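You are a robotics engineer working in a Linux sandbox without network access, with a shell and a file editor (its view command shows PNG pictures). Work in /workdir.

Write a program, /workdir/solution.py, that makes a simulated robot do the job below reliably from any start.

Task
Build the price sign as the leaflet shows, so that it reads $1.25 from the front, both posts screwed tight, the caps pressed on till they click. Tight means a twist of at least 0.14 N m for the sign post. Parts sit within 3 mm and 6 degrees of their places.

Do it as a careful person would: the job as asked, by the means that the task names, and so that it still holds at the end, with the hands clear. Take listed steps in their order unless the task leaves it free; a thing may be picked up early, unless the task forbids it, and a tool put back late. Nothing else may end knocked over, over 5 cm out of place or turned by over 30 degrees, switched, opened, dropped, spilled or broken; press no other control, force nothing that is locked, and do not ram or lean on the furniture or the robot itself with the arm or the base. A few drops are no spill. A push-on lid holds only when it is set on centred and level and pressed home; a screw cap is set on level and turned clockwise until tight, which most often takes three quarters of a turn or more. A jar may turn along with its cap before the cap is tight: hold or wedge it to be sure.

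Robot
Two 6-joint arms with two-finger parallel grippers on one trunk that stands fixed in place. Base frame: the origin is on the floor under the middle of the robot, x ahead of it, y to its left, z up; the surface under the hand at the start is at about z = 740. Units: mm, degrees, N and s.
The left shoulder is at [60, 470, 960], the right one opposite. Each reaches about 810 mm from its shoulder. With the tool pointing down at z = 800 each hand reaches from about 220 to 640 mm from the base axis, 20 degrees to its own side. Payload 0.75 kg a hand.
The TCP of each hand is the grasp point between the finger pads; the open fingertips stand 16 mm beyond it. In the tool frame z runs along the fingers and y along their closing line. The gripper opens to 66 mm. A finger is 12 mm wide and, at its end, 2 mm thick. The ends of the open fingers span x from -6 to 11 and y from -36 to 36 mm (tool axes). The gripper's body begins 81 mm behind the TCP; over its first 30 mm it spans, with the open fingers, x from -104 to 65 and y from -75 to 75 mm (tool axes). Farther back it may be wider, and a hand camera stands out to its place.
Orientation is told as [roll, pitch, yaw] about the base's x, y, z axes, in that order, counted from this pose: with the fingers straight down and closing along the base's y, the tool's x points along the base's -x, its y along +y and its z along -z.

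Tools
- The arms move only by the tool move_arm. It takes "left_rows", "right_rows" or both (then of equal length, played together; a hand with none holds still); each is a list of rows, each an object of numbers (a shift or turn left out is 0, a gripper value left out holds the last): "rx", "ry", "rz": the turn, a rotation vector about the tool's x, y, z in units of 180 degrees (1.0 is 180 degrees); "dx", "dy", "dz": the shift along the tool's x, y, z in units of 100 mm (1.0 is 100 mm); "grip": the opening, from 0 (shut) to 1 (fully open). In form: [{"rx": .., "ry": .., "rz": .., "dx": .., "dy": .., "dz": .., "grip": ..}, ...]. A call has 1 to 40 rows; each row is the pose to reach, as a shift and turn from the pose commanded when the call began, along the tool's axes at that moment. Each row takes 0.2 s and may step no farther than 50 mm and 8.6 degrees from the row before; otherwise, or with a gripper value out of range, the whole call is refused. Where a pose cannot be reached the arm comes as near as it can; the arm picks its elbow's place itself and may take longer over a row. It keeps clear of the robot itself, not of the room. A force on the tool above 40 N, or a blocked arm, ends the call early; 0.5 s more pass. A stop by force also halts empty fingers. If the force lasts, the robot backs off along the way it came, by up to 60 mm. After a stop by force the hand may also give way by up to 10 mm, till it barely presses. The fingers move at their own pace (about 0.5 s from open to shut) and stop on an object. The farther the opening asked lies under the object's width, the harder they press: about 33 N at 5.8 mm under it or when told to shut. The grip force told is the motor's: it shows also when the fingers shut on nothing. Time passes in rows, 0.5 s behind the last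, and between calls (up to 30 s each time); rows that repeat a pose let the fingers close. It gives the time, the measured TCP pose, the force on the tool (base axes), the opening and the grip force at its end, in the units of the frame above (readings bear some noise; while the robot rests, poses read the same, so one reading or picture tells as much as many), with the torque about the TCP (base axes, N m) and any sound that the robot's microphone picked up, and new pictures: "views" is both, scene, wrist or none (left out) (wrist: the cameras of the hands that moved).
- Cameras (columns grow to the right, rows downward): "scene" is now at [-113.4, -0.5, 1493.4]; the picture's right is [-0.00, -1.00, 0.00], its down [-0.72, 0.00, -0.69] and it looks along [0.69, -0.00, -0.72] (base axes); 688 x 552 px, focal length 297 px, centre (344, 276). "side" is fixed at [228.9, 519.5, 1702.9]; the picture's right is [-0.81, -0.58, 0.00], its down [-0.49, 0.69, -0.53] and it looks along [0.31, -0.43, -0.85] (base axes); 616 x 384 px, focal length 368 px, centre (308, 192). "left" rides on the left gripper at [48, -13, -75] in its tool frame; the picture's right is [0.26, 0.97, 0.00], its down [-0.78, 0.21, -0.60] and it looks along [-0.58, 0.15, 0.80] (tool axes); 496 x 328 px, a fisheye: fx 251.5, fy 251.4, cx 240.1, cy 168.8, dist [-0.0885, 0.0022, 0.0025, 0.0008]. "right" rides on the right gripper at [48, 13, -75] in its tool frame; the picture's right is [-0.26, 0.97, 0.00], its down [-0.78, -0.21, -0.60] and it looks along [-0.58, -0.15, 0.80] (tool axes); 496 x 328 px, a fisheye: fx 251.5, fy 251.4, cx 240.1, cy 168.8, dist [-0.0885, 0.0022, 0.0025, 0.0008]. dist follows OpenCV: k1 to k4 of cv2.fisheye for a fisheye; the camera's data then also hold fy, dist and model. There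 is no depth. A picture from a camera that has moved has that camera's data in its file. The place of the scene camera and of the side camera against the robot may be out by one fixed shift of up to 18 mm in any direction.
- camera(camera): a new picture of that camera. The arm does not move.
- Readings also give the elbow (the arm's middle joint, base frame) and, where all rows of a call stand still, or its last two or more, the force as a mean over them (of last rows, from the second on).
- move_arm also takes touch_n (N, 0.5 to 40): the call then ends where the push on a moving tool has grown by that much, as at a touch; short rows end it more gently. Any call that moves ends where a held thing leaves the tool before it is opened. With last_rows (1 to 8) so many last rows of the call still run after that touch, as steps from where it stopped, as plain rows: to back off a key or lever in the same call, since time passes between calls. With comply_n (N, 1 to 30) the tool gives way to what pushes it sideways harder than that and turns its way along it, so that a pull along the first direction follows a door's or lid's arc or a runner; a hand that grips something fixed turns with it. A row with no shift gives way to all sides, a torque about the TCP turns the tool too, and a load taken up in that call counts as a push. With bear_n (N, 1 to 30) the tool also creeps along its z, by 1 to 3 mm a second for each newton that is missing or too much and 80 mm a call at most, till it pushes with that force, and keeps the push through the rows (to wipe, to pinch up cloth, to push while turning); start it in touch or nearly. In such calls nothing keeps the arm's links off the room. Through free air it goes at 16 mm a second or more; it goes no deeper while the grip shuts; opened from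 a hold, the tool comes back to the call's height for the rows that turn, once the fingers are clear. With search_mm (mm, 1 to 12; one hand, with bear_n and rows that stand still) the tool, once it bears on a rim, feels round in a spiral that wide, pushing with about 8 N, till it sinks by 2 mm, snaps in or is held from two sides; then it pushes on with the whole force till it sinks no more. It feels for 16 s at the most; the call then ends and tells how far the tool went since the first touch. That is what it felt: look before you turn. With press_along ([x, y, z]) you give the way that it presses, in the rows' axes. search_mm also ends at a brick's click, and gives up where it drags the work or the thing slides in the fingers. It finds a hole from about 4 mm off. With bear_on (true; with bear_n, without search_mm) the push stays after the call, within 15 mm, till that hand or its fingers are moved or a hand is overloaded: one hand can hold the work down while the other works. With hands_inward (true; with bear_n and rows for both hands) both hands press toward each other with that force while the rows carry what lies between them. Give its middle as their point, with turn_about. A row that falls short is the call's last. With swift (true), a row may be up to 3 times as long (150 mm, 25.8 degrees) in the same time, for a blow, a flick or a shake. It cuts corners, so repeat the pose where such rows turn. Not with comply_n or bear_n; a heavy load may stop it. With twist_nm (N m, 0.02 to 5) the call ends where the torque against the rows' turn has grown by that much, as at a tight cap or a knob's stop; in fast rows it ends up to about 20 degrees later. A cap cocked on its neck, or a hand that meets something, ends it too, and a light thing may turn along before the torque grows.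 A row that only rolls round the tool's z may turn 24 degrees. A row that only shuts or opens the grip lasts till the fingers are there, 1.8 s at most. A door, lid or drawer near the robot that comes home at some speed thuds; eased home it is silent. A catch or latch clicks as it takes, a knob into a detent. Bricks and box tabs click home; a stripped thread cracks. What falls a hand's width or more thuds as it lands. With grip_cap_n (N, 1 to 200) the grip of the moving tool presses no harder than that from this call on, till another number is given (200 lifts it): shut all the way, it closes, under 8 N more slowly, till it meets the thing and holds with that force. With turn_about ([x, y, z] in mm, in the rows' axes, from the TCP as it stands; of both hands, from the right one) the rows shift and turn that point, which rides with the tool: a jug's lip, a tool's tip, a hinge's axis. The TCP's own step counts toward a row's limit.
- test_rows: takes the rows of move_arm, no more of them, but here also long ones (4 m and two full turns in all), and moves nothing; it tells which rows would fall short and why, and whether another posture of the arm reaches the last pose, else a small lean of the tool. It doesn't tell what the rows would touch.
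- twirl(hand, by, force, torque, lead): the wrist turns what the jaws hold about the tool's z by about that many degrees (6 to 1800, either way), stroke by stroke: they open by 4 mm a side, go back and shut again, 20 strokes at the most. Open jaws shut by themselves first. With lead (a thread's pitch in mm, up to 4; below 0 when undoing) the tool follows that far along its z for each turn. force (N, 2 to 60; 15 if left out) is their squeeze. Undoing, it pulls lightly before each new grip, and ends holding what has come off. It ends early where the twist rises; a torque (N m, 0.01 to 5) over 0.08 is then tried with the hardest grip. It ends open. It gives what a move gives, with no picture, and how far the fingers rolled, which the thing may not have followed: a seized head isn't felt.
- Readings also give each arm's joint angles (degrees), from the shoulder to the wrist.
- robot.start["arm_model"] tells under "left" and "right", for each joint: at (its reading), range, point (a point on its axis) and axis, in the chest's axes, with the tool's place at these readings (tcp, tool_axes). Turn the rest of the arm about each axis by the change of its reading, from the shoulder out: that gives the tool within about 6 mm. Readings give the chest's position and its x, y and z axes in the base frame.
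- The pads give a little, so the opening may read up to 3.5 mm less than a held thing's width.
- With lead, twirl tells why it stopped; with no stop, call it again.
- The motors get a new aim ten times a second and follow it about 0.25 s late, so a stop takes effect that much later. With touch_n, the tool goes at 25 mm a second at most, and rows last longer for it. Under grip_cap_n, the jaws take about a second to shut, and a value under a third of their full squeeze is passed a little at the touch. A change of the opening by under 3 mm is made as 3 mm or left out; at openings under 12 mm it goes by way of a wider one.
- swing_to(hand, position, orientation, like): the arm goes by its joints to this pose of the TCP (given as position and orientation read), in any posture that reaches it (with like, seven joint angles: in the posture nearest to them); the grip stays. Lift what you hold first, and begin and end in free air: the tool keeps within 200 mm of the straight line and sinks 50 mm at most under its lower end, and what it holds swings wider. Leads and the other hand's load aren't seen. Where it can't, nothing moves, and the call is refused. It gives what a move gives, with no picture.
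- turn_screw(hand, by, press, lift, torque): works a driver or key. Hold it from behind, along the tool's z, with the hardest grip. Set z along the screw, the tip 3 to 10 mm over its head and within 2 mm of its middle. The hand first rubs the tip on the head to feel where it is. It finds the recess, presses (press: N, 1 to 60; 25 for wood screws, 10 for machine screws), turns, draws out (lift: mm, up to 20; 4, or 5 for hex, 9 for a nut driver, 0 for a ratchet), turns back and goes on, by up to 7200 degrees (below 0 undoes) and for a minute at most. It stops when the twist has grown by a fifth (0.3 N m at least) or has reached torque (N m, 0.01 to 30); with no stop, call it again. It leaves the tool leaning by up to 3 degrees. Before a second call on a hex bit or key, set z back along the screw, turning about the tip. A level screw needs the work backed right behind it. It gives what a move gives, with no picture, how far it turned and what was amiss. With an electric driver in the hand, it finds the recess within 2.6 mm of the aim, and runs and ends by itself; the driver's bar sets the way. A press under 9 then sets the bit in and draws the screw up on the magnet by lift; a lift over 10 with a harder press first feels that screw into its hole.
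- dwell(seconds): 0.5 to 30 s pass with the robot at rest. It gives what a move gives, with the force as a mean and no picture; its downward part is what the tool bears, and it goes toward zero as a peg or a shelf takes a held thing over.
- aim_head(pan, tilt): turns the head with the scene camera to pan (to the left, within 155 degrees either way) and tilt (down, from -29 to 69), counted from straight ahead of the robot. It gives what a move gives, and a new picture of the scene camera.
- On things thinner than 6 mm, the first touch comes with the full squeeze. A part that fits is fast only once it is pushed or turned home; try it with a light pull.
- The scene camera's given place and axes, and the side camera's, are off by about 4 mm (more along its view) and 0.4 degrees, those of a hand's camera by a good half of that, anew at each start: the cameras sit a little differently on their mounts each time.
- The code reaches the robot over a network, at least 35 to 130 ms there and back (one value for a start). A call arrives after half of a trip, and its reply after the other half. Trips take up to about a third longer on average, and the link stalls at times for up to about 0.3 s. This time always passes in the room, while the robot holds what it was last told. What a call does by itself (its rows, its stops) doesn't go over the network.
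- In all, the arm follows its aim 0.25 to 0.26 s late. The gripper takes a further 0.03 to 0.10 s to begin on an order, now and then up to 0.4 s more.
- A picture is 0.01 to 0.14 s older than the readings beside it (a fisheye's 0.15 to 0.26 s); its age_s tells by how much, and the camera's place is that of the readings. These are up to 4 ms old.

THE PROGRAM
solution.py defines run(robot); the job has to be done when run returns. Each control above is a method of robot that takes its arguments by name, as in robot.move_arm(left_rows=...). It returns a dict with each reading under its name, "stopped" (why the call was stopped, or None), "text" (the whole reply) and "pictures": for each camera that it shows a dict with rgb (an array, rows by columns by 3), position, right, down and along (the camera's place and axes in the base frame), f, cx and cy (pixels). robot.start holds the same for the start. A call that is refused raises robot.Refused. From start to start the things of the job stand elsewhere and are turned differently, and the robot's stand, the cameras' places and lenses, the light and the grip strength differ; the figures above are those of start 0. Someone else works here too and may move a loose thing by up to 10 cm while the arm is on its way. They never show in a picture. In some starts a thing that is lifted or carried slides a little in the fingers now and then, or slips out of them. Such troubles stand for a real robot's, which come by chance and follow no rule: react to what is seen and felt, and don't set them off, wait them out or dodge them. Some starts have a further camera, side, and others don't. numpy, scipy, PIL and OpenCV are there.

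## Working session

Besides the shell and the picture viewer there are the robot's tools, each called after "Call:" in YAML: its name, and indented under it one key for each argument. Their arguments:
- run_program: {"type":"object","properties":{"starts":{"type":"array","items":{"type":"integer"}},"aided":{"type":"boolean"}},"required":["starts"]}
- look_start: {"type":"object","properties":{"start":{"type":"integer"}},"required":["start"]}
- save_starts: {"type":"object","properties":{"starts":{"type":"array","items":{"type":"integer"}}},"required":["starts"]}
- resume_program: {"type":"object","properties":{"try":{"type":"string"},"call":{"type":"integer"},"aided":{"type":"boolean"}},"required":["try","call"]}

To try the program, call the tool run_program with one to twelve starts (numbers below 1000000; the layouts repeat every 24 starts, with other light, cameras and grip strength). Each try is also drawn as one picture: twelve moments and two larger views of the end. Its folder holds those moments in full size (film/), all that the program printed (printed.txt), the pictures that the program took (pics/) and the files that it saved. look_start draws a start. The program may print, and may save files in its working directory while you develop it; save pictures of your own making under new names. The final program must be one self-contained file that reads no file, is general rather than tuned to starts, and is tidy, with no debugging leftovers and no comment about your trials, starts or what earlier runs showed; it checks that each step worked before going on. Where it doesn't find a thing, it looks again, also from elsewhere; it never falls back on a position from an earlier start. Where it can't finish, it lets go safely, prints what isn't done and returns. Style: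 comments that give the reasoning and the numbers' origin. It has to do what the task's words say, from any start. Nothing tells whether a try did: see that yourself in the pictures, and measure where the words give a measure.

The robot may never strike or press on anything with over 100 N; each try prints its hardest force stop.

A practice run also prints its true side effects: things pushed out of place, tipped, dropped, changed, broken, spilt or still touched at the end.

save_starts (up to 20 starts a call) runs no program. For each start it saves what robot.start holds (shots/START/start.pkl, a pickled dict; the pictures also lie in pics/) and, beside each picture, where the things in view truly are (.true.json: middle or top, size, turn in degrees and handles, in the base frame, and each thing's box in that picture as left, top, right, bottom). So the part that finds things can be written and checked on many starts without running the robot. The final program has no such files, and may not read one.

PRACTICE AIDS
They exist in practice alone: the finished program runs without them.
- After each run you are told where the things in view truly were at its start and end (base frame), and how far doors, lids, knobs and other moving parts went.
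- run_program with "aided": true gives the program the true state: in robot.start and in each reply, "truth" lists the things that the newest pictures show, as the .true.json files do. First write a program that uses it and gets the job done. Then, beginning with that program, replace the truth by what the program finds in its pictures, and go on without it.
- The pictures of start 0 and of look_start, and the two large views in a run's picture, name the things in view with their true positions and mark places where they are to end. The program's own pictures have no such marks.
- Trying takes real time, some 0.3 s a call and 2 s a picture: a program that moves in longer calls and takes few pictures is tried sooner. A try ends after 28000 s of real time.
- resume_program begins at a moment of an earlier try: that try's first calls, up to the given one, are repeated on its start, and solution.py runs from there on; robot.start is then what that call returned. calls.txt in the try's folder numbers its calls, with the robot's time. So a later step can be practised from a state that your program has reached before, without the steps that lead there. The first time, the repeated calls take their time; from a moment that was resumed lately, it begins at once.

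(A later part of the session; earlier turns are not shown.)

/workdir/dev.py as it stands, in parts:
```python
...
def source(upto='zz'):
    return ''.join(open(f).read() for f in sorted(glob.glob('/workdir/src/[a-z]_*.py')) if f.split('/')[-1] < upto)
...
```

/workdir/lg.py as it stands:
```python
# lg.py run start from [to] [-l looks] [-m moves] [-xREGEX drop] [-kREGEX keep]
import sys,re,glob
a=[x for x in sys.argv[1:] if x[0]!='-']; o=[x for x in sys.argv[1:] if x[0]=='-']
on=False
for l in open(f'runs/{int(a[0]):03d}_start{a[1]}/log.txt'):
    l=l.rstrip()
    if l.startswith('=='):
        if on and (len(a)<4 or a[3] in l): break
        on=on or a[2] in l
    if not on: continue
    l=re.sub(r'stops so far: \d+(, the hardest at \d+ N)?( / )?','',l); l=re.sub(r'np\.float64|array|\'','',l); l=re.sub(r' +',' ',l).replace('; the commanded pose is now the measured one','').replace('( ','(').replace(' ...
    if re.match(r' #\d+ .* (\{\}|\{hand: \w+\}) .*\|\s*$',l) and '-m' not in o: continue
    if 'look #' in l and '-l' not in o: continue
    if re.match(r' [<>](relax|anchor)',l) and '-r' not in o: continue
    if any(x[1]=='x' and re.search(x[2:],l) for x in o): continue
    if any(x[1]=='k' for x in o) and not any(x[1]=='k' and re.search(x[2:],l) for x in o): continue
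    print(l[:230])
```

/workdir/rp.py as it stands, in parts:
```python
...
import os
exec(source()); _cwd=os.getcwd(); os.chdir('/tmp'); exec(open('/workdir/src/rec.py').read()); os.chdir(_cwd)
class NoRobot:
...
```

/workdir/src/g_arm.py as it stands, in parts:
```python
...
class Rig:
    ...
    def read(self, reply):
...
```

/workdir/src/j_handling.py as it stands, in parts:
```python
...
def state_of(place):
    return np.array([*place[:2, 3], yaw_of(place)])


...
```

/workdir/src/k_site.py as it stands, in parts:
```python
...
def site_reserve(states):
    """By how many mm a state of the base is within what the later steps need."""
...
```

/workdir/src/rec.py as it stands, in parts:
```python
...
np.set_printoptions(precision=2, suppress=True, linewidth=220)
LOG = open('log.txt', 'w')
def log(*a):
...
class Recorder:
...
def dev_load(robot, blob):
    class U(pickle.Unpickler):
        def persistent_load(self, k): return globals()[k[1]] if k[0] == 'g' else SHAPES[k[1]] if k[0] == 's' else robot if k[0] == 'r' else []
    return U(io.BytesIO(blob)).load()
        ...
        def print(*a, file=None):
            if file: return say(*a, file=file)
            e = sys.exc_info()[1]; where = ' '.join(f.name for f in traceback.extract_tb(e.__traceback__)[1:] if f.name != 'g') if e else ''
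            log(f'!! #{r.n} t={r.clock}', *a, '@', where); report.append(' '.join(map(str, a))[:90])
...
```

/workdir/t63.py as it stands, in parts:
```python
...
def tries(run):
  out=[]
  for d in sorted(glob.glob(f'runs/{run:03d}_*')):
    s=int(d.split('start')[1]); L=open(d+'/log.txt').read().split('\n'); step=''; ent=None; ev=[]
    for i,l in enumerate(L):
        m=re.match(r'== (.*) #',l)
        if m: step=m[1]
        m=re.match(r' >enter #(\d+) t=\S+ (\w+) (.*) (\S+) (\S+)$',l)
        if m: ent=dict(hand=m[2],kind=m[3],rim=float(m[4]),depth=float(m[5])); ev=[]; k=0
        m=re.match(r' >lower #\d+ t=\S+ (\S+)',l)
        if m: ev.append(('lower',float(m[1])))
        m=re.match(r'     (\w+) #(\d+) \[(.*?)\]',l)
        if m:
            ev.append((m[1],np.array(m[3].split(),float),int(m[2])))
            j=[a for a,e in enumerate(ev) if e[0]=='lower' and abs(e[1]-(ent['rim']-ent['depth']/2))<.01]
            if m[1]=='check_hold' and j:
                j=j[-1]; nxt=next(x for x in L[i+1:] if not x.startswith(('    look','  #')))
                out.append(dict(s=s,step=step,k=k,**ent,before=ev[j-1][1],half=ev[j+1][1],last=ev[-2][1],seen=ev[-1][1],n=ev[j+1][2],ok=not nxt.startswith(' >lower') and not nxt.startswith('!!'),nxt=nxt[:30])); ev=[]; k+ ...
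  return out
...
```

```bash
cd /workdir && python lg.py 18 56 "tile '.'" | grep -v creep | cut -c1-200 | head -24; cat > t67.py <<'E'
from dev import *; exec(source()); exec(open('src/rec.py').read().replace("LOG = open('log.txt', 'w')",""))
run=int(sys.argv[1])
for d in sorted(glob.glob(f'runs/{run:03d}_*')):
    out=[]
    for f in sorted(glob.glob(d+'/ck/*.pkl')):
        if any(k in f for k in ('screwing_on_the_right','tightening_the_right','the_tile_rail','the_tile____')):
            R=dev_load(None,open(f,'rb').read()); st=state_of(R.base.pose); out.append('%s r%d'%(st.round(),site_reserve(st[None])[0]))
    print(d[-2:],*out[:4])
E
python t67.py 18; for s in 48 49 50 51 52 53 54 55 56 57 58 59; do grep ">take.*right.*'.*tile'" runs/018_start$s/log.txt | sed -E 's/.*90, ([0-9]+),.*/\1/' | tr '\n' ' '; echo -n "| "; done
```

```text
== the tile . #723 t=1005.8 cpu=147
 >take #723 t=1005.8 (right, point tile, ([0., 0., 66.]), 90, 32, est [583.8 -321.8 779.4] true@723 [588.0, -318.0, 780.0] yaw -90.0 tilt 0)
 <clasp #733 t=1020.4 (point tile, 18.7, 33.0)
 <take #736 t=1023.2 (18.7, [-3.71 -0.09 -1.19 -0.24 -0.55 0.33])
 <watch #737 t=1029.9 (([-89.85, 107.6, 81.3 ]), ([0.18, -0.74, -0.65]))
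 >enter #741 t=1034.4 right point tile 14.0 6
 check_hold #744 [-0.94 0.42 21.86 0.18 4.22 0.02] sd [0.20 0.20 0.18] F [-1.2, -1.6, 2.0] w 18.7
 <line_up #749 t=1041.9 1.75
 check_hold #752 [-1.86 -1.71 13.91 -0.09 4.07 -0.04] sd [0.18 0.29 0.19] F [-3.0, -4.3, -2.3] w 18.7
 <line_up #757 t=1049.1 1.96
 check_hold #760 [-0.33 -0.59 3.01 1.54 4.08 -0.30] sd [0.19 0.36 0.19] F [6.0, 10.3, -0.8] w 18.7
 <line_up #765 t=1055.9 2.91
 check_hold #768 [-0.69 0.38 5.68 4.46 4.19 -0.15] sd [0.18 0.35 0.20] F [2.3, 4.1, -0.4] w 18.7
 <line_up #773 t=1062.8 3.15
 >lower #773 t=1062.8 16.5
 <line_up #776 t=1067.0 3.14
 >lower #776 t=1067.0 11.0
 >lower #778 t=1070.2 8.0
 check_hold #782 [3.78 2.76 15.55 9.03 4.14 -0.23] sd [0.19 0.20 0.22] F [-8.6, -16.0, 3.8] w 18.7
 >lower #782 t=1072.9 21.0
 >lower #783 t=1076.1 21.0
 check_hold #787 [3.76 1.18 20.60 9.24 4.17 -0.35] sd [0.19 0.20 0.21] F [3.1, 7.6, -2.5] w 18.7
!! #787 t=1078.1 the tile .: a straight move is out of reach @ slot_tile enter enter steer slide
 >get_clear #787 t=1078.1 []
48 [366. 135. -26.] r15 [355. 150. -28.] r15 [355. 151. -28.] r15 [356. 150. -28.] r15
49 [371. 138. -35.] r8 [365. 141. -36.] r5 [366. 140. -36.] r7 [366. 141. -36.] r6
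50 [351. 118. -15.] r10 [350. 120. -16.] r10 [351. 121. -15.] r11 [343.  81. -17.] r1
51 [354. 132. -32.] r17 [359. 137. -32.] r17 [358. 136. -33.] r16 [359. 137. -32.] r17
52 [356. 151. -27.] r16 [353. 169. -23.] r0 [353. 169. -23.] r0 [353. 169. -23.] r1
53 [365. 134. -15.] r7 [364. 139. -15.] r3 [364. 138. -15.] r5 [365. 138. -15.] r4
54 [340. 137. -26.] r0 [343. 138. -26.] r3 [341. 137. -26.] r1 [342. 137. -26.] r2
55 [362. 118. -20.] r10 [358. 125. -20.] r17 [359. 124. -21.] r16 [359. 123. -21.] r15
56 [352. 146. -25.] r12 [352. 156. -25.] r12 [352. 157. -25.] r11 [351. 156. -25.] r11
57 [357. 129. -34.] r12 [357. 133. -33.] r16 [355. 134. -33.] r17 [356. 135. -33.] r17
58 [351. 101. -16.] r10 [349. 110. -17.] r8 [347. 110. -17.] r7 [349. 109. -17.] r8
59 [368. 141. -26.] r18 [370. 154. -25.] r6 [370. 154. -25.] r7 [369. 155. -25.] r7
44 38 38 38 38 38 | 44 44 44 44 38 32 38 | 32 32 32 38 38 38 38 | 32 38 32 32 38 38 38 | 44 44 38 44 44 | 38 38 32 44 44 | 38 38 38 38 44 38 | 38 32 38 38 38 38 | 38 38 32 32 32 32 32 | 44 44 38 32 38 38 | 32 32 32 38 38 | 44 38 44 44 44 44 44 | 
```

```bash
cd /workdir && grep -nE "search|peer|^==|!!" runs/018_start50/log.txt | sed -n 18,60p | cut -c1-170; python lg.py 18 50 "tile '5'" -l | grep -v creep | cut -c1-220 | head -24
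```

```text
25: >peer #27 t=50.8 [ 616.8  -190.71  739.99]
28:== bringing the base within reach #30 t=55.0 cpu=23
67:== screwing on the right post #145 t=222.7 cpu=34
157:== screwing on the left post #258 t=385.9 cpu=60
252:== tightening the right post #376 t=552.1 cpu=75
259:== tightening the left post #391 t=579.8 cpu=77
266:== the tile rail #405 t=606.5 cpu=80
416:== bringing the grooved rail within reach #561 t=789.8 cpu=96
426:== the tile '$' #585 t=830.0 cpu=100
427: <search #588 t=837.9 ('base', True, 'est [353.9 119.7 754.5] true@588 [349.0, 120.0, 755.0] yaw -16.0 tilt 0')
428: >peer #588 t=837.9 [353.92 119.74 740.01]
886:== the tile '1' #974 t=1263.4 cpu=135
1069:== the tile '.' #1133 t=1456.3 cpu=154
1121:== the tile '2' #1189 t=1522.7 cpu=162
1170:== the tile '5' #1244 t=1599.7 cpu=172
1180:!! #1264 t=1629.3 the tile '5': the tile ran into something @ slot_tile bring
1190:!! #1275 t=1641.9 the tile '5': the tile ran into something @ slot_tile bring
1545:== the grooved rail #1571 t=1986.9 cpu=216
1735:== the right cap #1735 t=2171.2 cpu=237
1781:== the left cap #1787 t=2231.4 cpu=243
1826:== the header card #1838 t=2288.5 cpu=247
== the tile 5 #1244 t=1599.7 cpu=172
 >take #1244 t=1599.7 (right, tile, ([0., 0., 66.]), 90, 38, est [592.8 -162.1 779.3] true@1244 [588.0, -162.0, 780.0] yaw -90.0 tilt 0)
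 look #1247 r: rack 0.95/379 d0.3, tile 1.00/82 d0.4, tile 0.95/99 d0.5, tile 0.96/60 d0.1
 look #1250 r: rack 0.97/374 d0.4, tile 1.00/88 d0.3, tile 0.99/98 d0.3, tile 0.92/22 d0.1
 <clasp #1256 t=1616.2 (tile, 34.9, 32.5)
 look #1259 r: rack 0.99/342 d0.4, tile* 1.00/103 d2.7, tile 0.97/112 d0.2
 <take #1259 t=1619.2 (34.9, [3.00 0.06 1.38 1.12 -0.98 -0.55])
 <watch #1260 t=1624.4 (([-61.48, 88.78, 77.44]), ([0.19, -0.73, -0.65]))
 look #1262 r: stand 1.00/57 d0.4, head 0.90/47 d0.1, foot 1.00/39 d0.1, tile* 0.98/103 d1.0, post 0.86/86 d0.6
 look #1263 l: base 0.95/45 d0.2, stand 1.00/18 d0.2, head 0.90/23 d0.1, Trail 0.77/211 d0.3, tile* 0.92/104 d0.5, tile 0.79/85 d0.4, tile 0.87/67 d0.3, pt 0.86/98 d0.3, post 0.73/106 d0.4, post 0.87/56 d0.1, tile 0.93/1
!! #1264 t=1629.3 the tile 5: the tile ran into something @ slot_tile bring
 >get_clear #1264 t=1629.3 []
 look #1267 l: base 0.96/44 d0.0, stand 1.00/18 d0.1, head 0.95/23 d0.1, Trail 0.79/202 d0.2, tile* 0.90/111 d0.7, tile 0.82/88 d0.3, tile 0.90/70 d0.3, pt 0.94/95 d0.3, post 0.75/105 d0.3, post 0.84/58 d0.1, tile 0.96/1
 look #1268 r: stand 1.00/75 d1.3, head 0.97/78 d0.2, foot 1.00/47 d0.1, post 0.96/57 d0.4, tile* 0.96/102 d3.7
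 >take #1268 t=1632.5 (right, tile, ([0., 0., 66.]), 90, 38, est [424.3 121.7 933.5] true@1268 [420.0, 122.0, 932.0] yaw -15.0 tilt 11)
 look #1270 r: stand 1.00/84 d1.0, head 0.93/71 d0.1, foot 1.00/44 d0.0, tile* 0.99/102 d0.1, post 0.86/55 d0.3
 <take #1270 t=1634.8 (34.9, [3.36 0.16 -0.04 -0.36 -3.90 1.12])
 <watch #1271 t=1637.3 (([-61.52, 88.64, 77.47]), ([0.19, -0.73, -0.65]))
 look #1273 r: stand 1.00/59 d0.5, head 0.86/44 d0.3, foot 0.95/30 d0.1, tile* 0.93/101 d0.3, post 0.90/83 d0.4, tile 0.93/44 d1.6
 look #1274 l: base 0.92/46 d0.0, stand 1.00/18 d0.0, head 0.95/23 d0.1, Trail 0.79/197 d0.1, tile* 0.88/106 d0.4, tile 0.83/87 d0.1, tile 0.94/104 d1.7, tile 0.93/68 d0.1, pt 0.93/95 d0.2, post 0.77/105 d0.2, post 0.84/
!! #1275 t=1641.9 the tile 5: the tile ran into something @ slot_tile bring
 >get_clear #1275 t=1641.9 []
 look #1278 l: base 0.99/44 d0.0, stand 1.00/18 d0.0, head 0.95/23 d0.1, Trail 0.80/220 d0.1, tile* 0.83/106 d2.7, tile 0.75/89 d0.5, tile 0.82/66 d0.2, pt 0.83/96 d0.2, post 0.73/101 d0.1, post 0.83/56 d0.0, tile 0.95/1
 look #1279 r: head 0.90/64 d3.3, foot 0.96/39 d0.7, post 0.93/66 d0.2, stand 1.00/69 d0.8, tile* 0.97/99 d5.3Exception ignored on flushing sys.stdout:
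BrokenPipeError: [Errno 32] Broken pipe
```

```bash
cd /workdir && cat src/i_finding.py | sed -n 1,351p
```

```text
# ---------------------------------------------------------------------------
# Finding things: colours say where a thing may be, its edges whether it is there.
# ---------------------------------------------------------------------------

# The table between the robot's deck, the leaflets, the neighbouring kit and the wall.
TABLE_GRID = np.array(list(itertools.product(np.arange(205, 745, 4.0), np.arange(-480, 700, 4.0), [TABLE])))


def likeness(view, camera):
    """For each stuff a picture that tells from 0 to 1 how much a pixel looks like it.
    Colours count against the table's, which takes out the light's strength and cast."""
    pixels = view.project(carry(inverse(camera.pose), TABLE_GRID[::23]))
    u, v = np.round(pixels[view.sees(pixels)]).astype(int).T
    smooth = cv2.GaussianBlur(view.rgb, (0, 0), 0.8) + 8
    table = smooth[v, u][smooth[v, u, 0] > 1.1 * smooth[v, u, 2]]  # wood is the only large thing redder than blue
    r, g, b = np.log(smooth / (np.median(table, 0) if len(table) else 128)).transpose(2, 0, 1)
    blue, red, yellow = ramp(b - r, 0.65, 0.95), ramp(r - g, 0.25, 0.55), ramp(g - b, 0.3, 0.6)
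    grey = np.maximum(ramp(b - r, 0.1, 0.25) * ramp(-r, 0.1, 0.3), ramp(-g, 0.55, 0.85))
    return {BLUE: blue, RED: red, YELLOW: yellow, WHITE: ramp(b, 0.2, 0.4) * (1 - blue), DARK: grey * (1 - blue) * (1 - red)}


def covered(view, camera, small, large):
    """The pixels on which these solids are seen, with a margin."""
    mask, back = np.zeros((view.height, view.width), np.uint8), inverse(camera.pose)
    for shape, place in small:
        points = carry(back @ place, shape.skin)
        points = points[unit(points)[:, 2] > 0.3]
        if len(points):
            cv2.fillConvexPoly(mask, cv2.convexHull(np.round(view.project(points)).astype(np.int32)), 1)
    rows, columns = np.mgrid[0:view.height:4, 0:view.width:4]
    far = view.rays(np.c_[columns.ravel(), rows.ravel()] + 1.5) * 2000
    for shape, place in large:
        there = inverse(back @ place)
        hidden = shape.hides(there[:3, 3], carry(there, far), 0).reshape(rows.shape)
        mask |= np.kron(hidden, np.ones((4, 4), np.uint8))[:view.height, :view.width]
    return (cv2.dilate(mask, np.ones((5, 5), np.uint8)) > 0) | ~view.usable


UNSEEN = 0.3  # what a hidden point counts, between the 0 of a wrong look and the 1 of the right one


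def peaks(scores, places, most):
    """The best few (score, place) that lie apart."""
    found = []
    while len(found) < most and scores.max(initial=0) > 0.42:
        found.append((scores.max(), places[scores.argmax()]))
        scores = np.where(length(places - found[-1][1]) < 25, 0, scores)
    return found


def colour_sightings(view, camera, like, hidden, points, rests, grid, most):
    """The few (score, pose) at which a thing's points fall best on its colour. rests are the ways in which
    it may lie at the origin, grid the places to try."""
    back = inverse(camera.pose)
    image = cv2.GaussianBlur(np.where(hidden, UNSEEN, like).astype(np.float32), (0, 0), 0.8)
    wide = cv2.dilate(image, np.ones((7, 7), np.uint8))

    def values(image, P):
        P = carry(back, P)
        return np.where(P[..., 2] > 20, view.sample(image, view.project(P)), UNSEEN).mean(1)

    found, kept = [], []
    for rest in rests:
        turned = carry(rest, points)
        places = grid[np.concatenate([values(wide, part[:, None] + turned[:6]) > 0.5 for part in np.array_split(grid, 4)])]
        if len(places):
            places = places[::len(places) // 8000 + 1]
            found += [(score, shifted(rest, at)) for score, at in peaks(values(image, places[:, None] + turned), places, most)]
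    for score, place in sorted(found, key=lambda item: -item[0]):
        if len(kept) < most and all(length(carry(place, points) - carry(other, points)).mean() > 12 for _, other in kept):
            kept.append((score, place))
    return kept


def post_sightings(view, camera, hidden, grid, most):
    """Chrome has no colour of its own: the few (score, pose) at which a post's sides fall best on edges."""
    level = np.log(cv2.GaussianBlur(view.rgb, (0, 0), 0.7) + 12)
    du, dv = (cv2.Sobel(level, cv2.CV_32F, *order, scale=1 / 8) for order in ((1, 0), (0, 1)))
    # For each of twelve directions, where an edge runs that way rather than across it.
    edges = np.array([cv2.dilate(ramp(length(c * du + s * dv) - 1.5 * length(c * dv - s * du), 0.005, 0.04), np.ones((2, 2)))
                      for c, s in zip(np.cos(np.arange(12) * np.pi / 12), np.sin(np.arange(12) * np.pi / 12))])
    edges[:, hidden] = UNSEEN
    back = inverse(camera.pose)
    grid = grid[view.sees(view.project(carry(back, grid + 20 * UP))) & (carry(back, grid)[:, 2] > 20)]
    side, scores = unit(np.cross(UP, grid - camera.pose[:3, 3])), np.zeros(len(grid))
    rows = SHAPES["post"].rounds[::4, 2:4]
    for radius, z in rows:
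        ends = [view.project(carry(back, grid + s * radius * side + z * UP)) for s in (-1, 1)]
        direction = np.round(np.arctan2(*(ends[1] - ends[0]).T[::-1]) * 12 / np.pi).astype(int) % 12
        for u, v in (np.ceil(end).astype(int).T for end in ends):
            scores += edges[direction, v.clip(0, view.height - 1), u.clip(0, view.width - 1)] / (2 * len(rows))
    return [(score, pose(at)) for score, at in peaks(scores, grid, most)]


def scattered(points):
    return np.random.default_rng(0).permutation(points)[:90]


def turns(angles, rest=pose()):
    return [pose(R=rot_z(angle)) @ rest for angle in angles]


# For each kind: its stuff, points that show this stuff, and how it may stand on the table.
# The rack and the stand, which face the robot, are known by the plain rims of the tiles and of the red card in them.
LOOKS = {
    "rack": (YELLOW, scattered([np.add(at, (0.84 * x, -3, z)) for kind, at in CONTENTS["rack"]
                                for x in (SHAPES[kind].low[0], SHAPES[kind].high[0]) for z in range(18, 72, 9)]),
             turns(range(-130, -49, 4))),
    "stand": (RED, scattered([(x, 20, z) for x in range(-88, 89, 11)
                              for z in (21 if abs(x) > 70 else 74 - 14 * (x / 95) ** 2, 81 - 14 * (x / 95) ** 2)]),
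              turns(range(-130, -49, 8))),
    "base": (BLUE, scattered(SHAPES["base"].skin * 0.96), turns(range(0, 180, 4))),
    "tile rail": (DARK, scattered(SHAPES["tile rail"].skin * (1, 0.8, 0.9)), turns(range(0, 180, 3))),
    "grooved rail": (DARK, scattered(SHAPES["grooved rail"].skin * (1, 0.8, 0.9)), turns(range(0, 180, 3))),
    "cap": (RED, scattered(SHAPES["cap"].skin * 0.8), turns([0])),
    "post": (CHROME, None, None),
}
# The stuffs for which each kind could be taken.
MISTAKEN = {"base": (DARK,), "rack": (DARK,), "stand": (DARK,), "tile rail": (DARK, CHROME),
            "grooved rail": (DARK, CHROME), "tile": (YELLOW, DARK, CHROME), "point tile": (YELLOW, DARK, CHROME),
            "cap": (RED,), "header card": (RED, WHITE, DARK), "foot card": (WHITE, DARK), "post": ()}
# Slots that tell the base's front from its back, and the tile rail from the grooved one: points in the
# slots, and the steps from there to points that are plain on either.
MARKS = {"base": ([(x, FOOT_SLOT_Y, BASE_TOP - 1) for x in range(-14, 15, 4)], [(0, -2 * FOOT_SLOT_Y, 0)]),
         "tile rail": ([(x, 0, 19) for x in (-86, -80, -74, -4, 4, 74, 80, 86)], [(0, -7.5, 1), (0, 7.5, 1)])}


def in_sight(view, camera, points, hiders):
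    """The pixels of points in the room, and which of them the picture shows."""
    P = carry(inverse(camera.pose), points)
    pixels = view.project(P)
    seen = (P[:, 2] > 5) & view.sees(pixels)
    for shape, place in hiders:
        back = inverse(place)
        seen[seen] = ~shape.hides(carry(back, camera.pose[:3, 3]), carry(back, points[seen]), 0.5)
    return pixels, seen


def slot_contrast(view, camera, kind, place, hiders):
    """How much darker, as a logarithm, a base's or rail's marks are than plain; None if they are hidden."""
    points, steps = MARKS["base" if kind == "base" else "tile rail"]
    points = np.add(points, (0, 0, 2 * (kind == "grooved rail")))
    levels, seen = [], True
    for step in [(0, 0, 0)] + steps:
        pixels, shown = in_sight(view, camera, carry(place, points + step), hiders)
        levels.append(np.log(view.sample(view.rgb, pixels[None])[0].mean(1) + 8))
        seen = seen & shown
    return float(np.mean((np.mean(levels[1:], 0) - levels[0])[seen])) if np.sum(seen) >= 4 else None


# The middle lines of the price's characters, in mm on a tile's face.
STROKES = {"$": [(7, 11), (4, 16), (-3, 16), (-7, 11), (-5, 5), (5, -5), (7, -11), (3, -16), (-4, -16), (-7, -11)],
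           "1": [(-4, 12), (3, 17), (3, -18)],
           "2": [(-7, 10), (-4, 17), (3, 17), (7, 11), (5, 3), (-6, -13), (-7, -17), (8, -17)],
           "5": [(7, 17), (-6, 17), (-6, 1), (0, 5), (6, 1), (7, -10), (3, -17), (-3, -17), (-7, -10)]}


def read_tile(view, camera, tile, hiders):
    """How well a tile's face matches each character; nothing if the face is hidden."""
    x, z = np.meshgrid(np.arange(-16, 17.0), np.arange(69, 13, -1.0))
    points = carry(tile.pose, np.c_[x.ravel(), np.full(x.size, -TILE_THICK / 2), z.ravel()])
    pixels, seen = in_sight(view, camera, points, hiders)
    if seen.mean() < 0.95:
        return {}
    level = np.log(view.sample(view.rgb, pixels.reshape(*x.shape, 2))[..., 0] + 8)
    ink, scores = (np.percentile(level, 85, axis=1, keepdims=True) - level).astype(np.float32), {}
    for sign, stroke in STROKES.items():
        glyph = cv2.polylines(np.zeros((48, 26), np.float32), [np.array(stroke) * (1, -1) + (13, 24)], False, 1, 3)
        scores[sign] = cv2.matchTemplate(ink, cv2.GaussianBlur(glyph, (0, 0), 1.3), cv2.TM_CCOEFF_NORMED).max()
    return scores


STATION_HEIGHT = 995.0  # the fingers then pass 90 mm above the tallest loose thing
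SWEEP = [np.array([x, y, TABLE]) for x in (540.0, 360.0) for y in (300.0, 100.0, -100.0, -300.0, 500.0)]


class Finding(Room):
    def __init__(self, robot):
        super().__init__(robot)
        self.head, self.views = None, []

    def expect(self, kind):
        """A thing of the kit that is yet to be found."""
        body = self.add(kind, pose(), np.zeros(6))
        body.lost = True
        for part, at in CONTENTS.get(kind, ()):
            self.add(part, pose(at), sigmas((2, 1, 0.6) if kind == "stand" else (0.5, 0.4, 0.3), (1.5, 0.4, 0.5)), body)
        return body

    def overview(self):
        view = View(self.robot.camera(camera="scene")["pictures"]["scene"])
        if self.head is None:
            self.head = self.belief.add(Body("camera", view.given), sigmas(9.0, 0.4))
        return view, self.head

    def lay(self, body, place, shift, angle):
        """The body lies on the table at place, give or take so many mm and degrees."""
        self.belief.put(body, None, place, np.zeros(6))
        self.belief.loosen(body, on_table(body, shift, angle))

    def sightings(self, body, view, camera):
        stuff, points, rests = LOOKS[body.kind]
        known = [other for other in self.bodies if not other.missing]
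        small = [(other.shape, other.pose) for other in known if stuff in MISTAKEN[other.kind]]
        small += [solid for arm in self.arms.values() if arm is not camera.parent for solid in arm.solids()]
        hidden = covered(view, camera, small, FIXTURES + [(NEIGHBOUR_KIT, rack.pose) for rack in known if rack.kind == "rack"])
        if stuff == CHROME:
            grid = TABLE_GRID
            for other in known:
                at, shape = carry(inverse(other.pose), grid), other.shape
                grid = grid[np.any((at < shape.low - 9) | (at > shape.high + 9), 1)]
            return post_sightings(view, camera, hidden, grid, 8)
        view.likeness = view.likeness or likeness(view, camera)
        return colour_sightings(view, camera, view.likeness[stuff], hidden, points, rests, TABLE_GRID, 5)

    def search(self, body, view, camera):
        """Looks for a lost body all over one picture."""
        hiders, shape = self.hiders(camera, body, True), FILLED.get(body.kind)
        old, finds = (body.parent, body.place), []
        facing = body.pose[:3, 0] if self.riders(body) else None
        for score, place in self.sightings(body, view, camera):
            self.lay(body, place, *((15.0, 6.0) if body.kind == "stand" else (5.0, 3.0)))
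            match = self.belief.match(view, camera, body, hiders, shape=shape)
            # A far cap is too small for its edges to tell; chrome, which has only edges, must show them well.
            share = match.share if match else score * (body.kind == "cap")
            if share > (0.76 if body.kind == "post" else 0.5) and share + score > 1.1:
                place = place @ nudge(match.moved) if match else place
                if body.kind == "base" and facing is not None:  # what is built on it may hide its slot
                    place = place @ pose(R=rot_z(180 * (place[:3, 0] @ facing < 0)))
                else:
                    place = self.made_out(body, place, view, camera, hiders)
                finds += [] if place is None else [(share + score, place)]
        if not finds:
            self.belief.put(body, *old, sigmas(3.0, 3.0))
            body.lost = True
            return False
        place = max(finds, key=lambda find: find[0])[1]
        body.place, body.checked = place, False
        self.lay(body, standing(*place[:2, 3], yaw_of(place)), 10.0 + length(place[:3, 3] - camera.pose[:3, 3]) / 200, 2.5)
        match = self.belief.match(view, camera, body, hiders, shape=shape)
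        if match and match.share > 0.5:
            self.belief.accept(match, camera, body)
        return True

    def made_out(self, body, place, view, camera, hiders):
        """The pose of a find, a base's turned to have its slot in front; None if the find stands in another thing
        or is the other rail."""
        others = [(other.shape, other.pose) for other in self.bodies if not other.missing and not other.rides_on(body)]
        if clearance([(body.shape, place)], others, 1) < -4:
            return None
        if body.kind != "base" and not body.kind.endswith("rail"):
            return place
        contrast = slot_contrast(view, camera, body.kind, place, hiders)
        if contrast is None:
            return None
        if body.kind == "base":
            return place @ pose(R=rot_z(180 * (contrast < 0))) if abs(contrast) > 0.15 else None
        # The tile rail's slots are darker by 0.7 and more; the grooved rail is plain there to within 0.1.
        return place if (contrast > 0.35) == (body.kind == "tile rail") else None

    def review(self, views):
        """Fits all that the pictures (view, camera) show, and notes which loose things are no longer where they were.
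        Gives for each body in view the best share of its outline that was found."""
        shares, plain = {}, set()
        for view, camera in views:
            for body, match in self.study(view, camera).items():
                shares[body] = max(match.share, shares.get(body, 0.0))
                plain |= {body} if len(match.outline.pixels) > (18 if body.kind == "cap" else 45) else set()
        for body in plain:
            body.checked |= shares[body] > (0.68 if body.kind == "post" else 0.55)
            vouched = any(shares[other] > 0.6 for other in plain if other.rides_on(body))
            if body.parent is None and shares[body] < (0.25 if body.checked else 0.42) and not vouched:
                body.lost = True
        return shares

    def look(self, *arms):
        self.call("dwell", seconds=0.5)  # the pictures are a quarter of a second old
        self.views = [(self.picture(arm), arm.camera) for arm in arms]
        return self.review(self.views)

    def search_all(self, views):
        for kind in LOOKS:
            for body in self.all(kind):
                # The red card would pass for a cap.
                if body.lost and not (kind == "cap" and self.all("stand")[0].lost):
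                    any(self.search(body, *view) for view in views)

    def peer(self, point, tried, yaws=range(-120, 121, 30)):
        """Looks down on a point between a hand's fingers, from a place that is not among those tried for it."""
        options = []
        for arm, yaw, ahead in itertools.product(self.arms.values(), yaws, (140, 70, 200)):
            at = point[:2] - ahead * rot_z(yaw)[:2, 0]
            for height in (STATION_HEIGHT, STATION_HEIGHT + 60):
                q = arm.aim(pose((*at, height), tool_axes(yaw)), 1)
                new = min([length(at - old) for aim, old in tried if length(aim - point) < 60] + [160])
                if reserve(q) > 5 and new > 60:
                    cost = (np.abs(q - arm.q).max() / 90 + abs(ahead - 140) / 100 + (height - STATION_HEIGHT) / 50
                            + 3 * bool(arm.held) - new / 60)
                    options.append((cost, at, arm, q))
        for _, at, arm, q in sorted(options, key=lambda option: option[0]):
            if self.room(arm, q, self.obstacles(arm, other_arm=False), 25) >= 25:
                tried.append((point, at))
                self.travel(arm, q, None if arm.held else FULL_OPENING)
                return self.look(arm)
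        self.views = []
        return {}

    def find(self, patience):
        """Looks from ever more places until all loose things are found and have been seen from close by."""
        tried, swept, misses, overviewed = [], [], collections.Counter(), False
        for _ in range(patience):
            self.search_all(self.views)
            doubtful = [body for body in self.bodies if body.parent is None and (body.lost or not body.checked)]
            if not doubtful:
                return
            # Posts first, since the arms keep clear only of those that they know.
            body = min(doubtful, key=lambda body: (body.lost, body.kind != "post"))
            if not body.lost:
                share = self.peer(body.pose[:3, 3], tried).get(body, 0.0)
                misses[body] += 1
                if not body.checked and misses[body] % 3 == 0:
                    body.checked, body.lost = share > 0.5, share <= 0.5
            elif not overviewed:
                for arm in self.arms.values():
                    self.withdraw(arm)
                self.views, overviewed = [self.overview()], True
            else:
                # Where it was seen last, then ever farther from there.
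                last = body.pose[:3, 3] * (1, 1, 0) + TABLE * UP
                points = SWEEP + [last] * int(last[0] > 0)
                swept.append(min(points, key=lambda point: length(point - last) * (last[0] > 0)
                                 + 250 * sum(length(point - old) < 1 for old in swept)))
                self.peer(swept[-1], tried)

    def read_tiles(self, rack):
        """The tile for each character of the price."""
        tiles, tried, read = self.all("tile"), [], {}
        for x in (0, -50, 50, 0, -50, 50):
            facing = int(yaw_of(rack.pose)) + 90
            shares = self.peer(carry(rack.pose, (x, 30, 0)), tried, (facing, facing - 20, facing + 20))
            for (view, camera), tile in itertools.product(self.views, tiles):
                scores = read_tile(view, camera, tile, self.hiders(camera, tile)) if shares.get(tile, 0) > 0.6 else {}
                sign = max(scores, key=scores.get, default=None)
                # The right character matches by about 0.9, the most similar wrong one by 0.75.
                if sign and scores[sign] > read.get(sign, (0.82, None))[0]:
                    read[sign] = scores[sign], tile
            if len({tile for _, tile in read.values()}) == len(STROKES):
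                return {".": self.all("point tile")[0], **{sign: tile for sign, (_, tile) in read.items()}}
        raise Stuck("the tiles cannot be read")
```

```bash
cd /workdir && wc src/*.py
```

```text
   164    678   5091 src/a_geom.py
   173   1244   9113 src/b_shapes.py
   191   1386  10625 src/c_view.py
    58    419   3259 src/d_hand.py
    97    625   4312 src/e_parts.py
    77    609   3994 src/explib.py
   147    801   6519 src/f_belief.py
   242   1573  12277 src/g_arm.py
   200   1344  10747 src/h_room.py
   351   2559  19875 src/i_finding.py
   305   1877  14839 src/j_handling.py
   208   1556  12159 src/k_site.py
   207   1402  10862 src/l_fitting.py
   234   1421  12505 src/m_build.py
    89    378   3887 src/n_job.py
   146   1261  10368 src/rec.py
  2889  19133 150432 total
```

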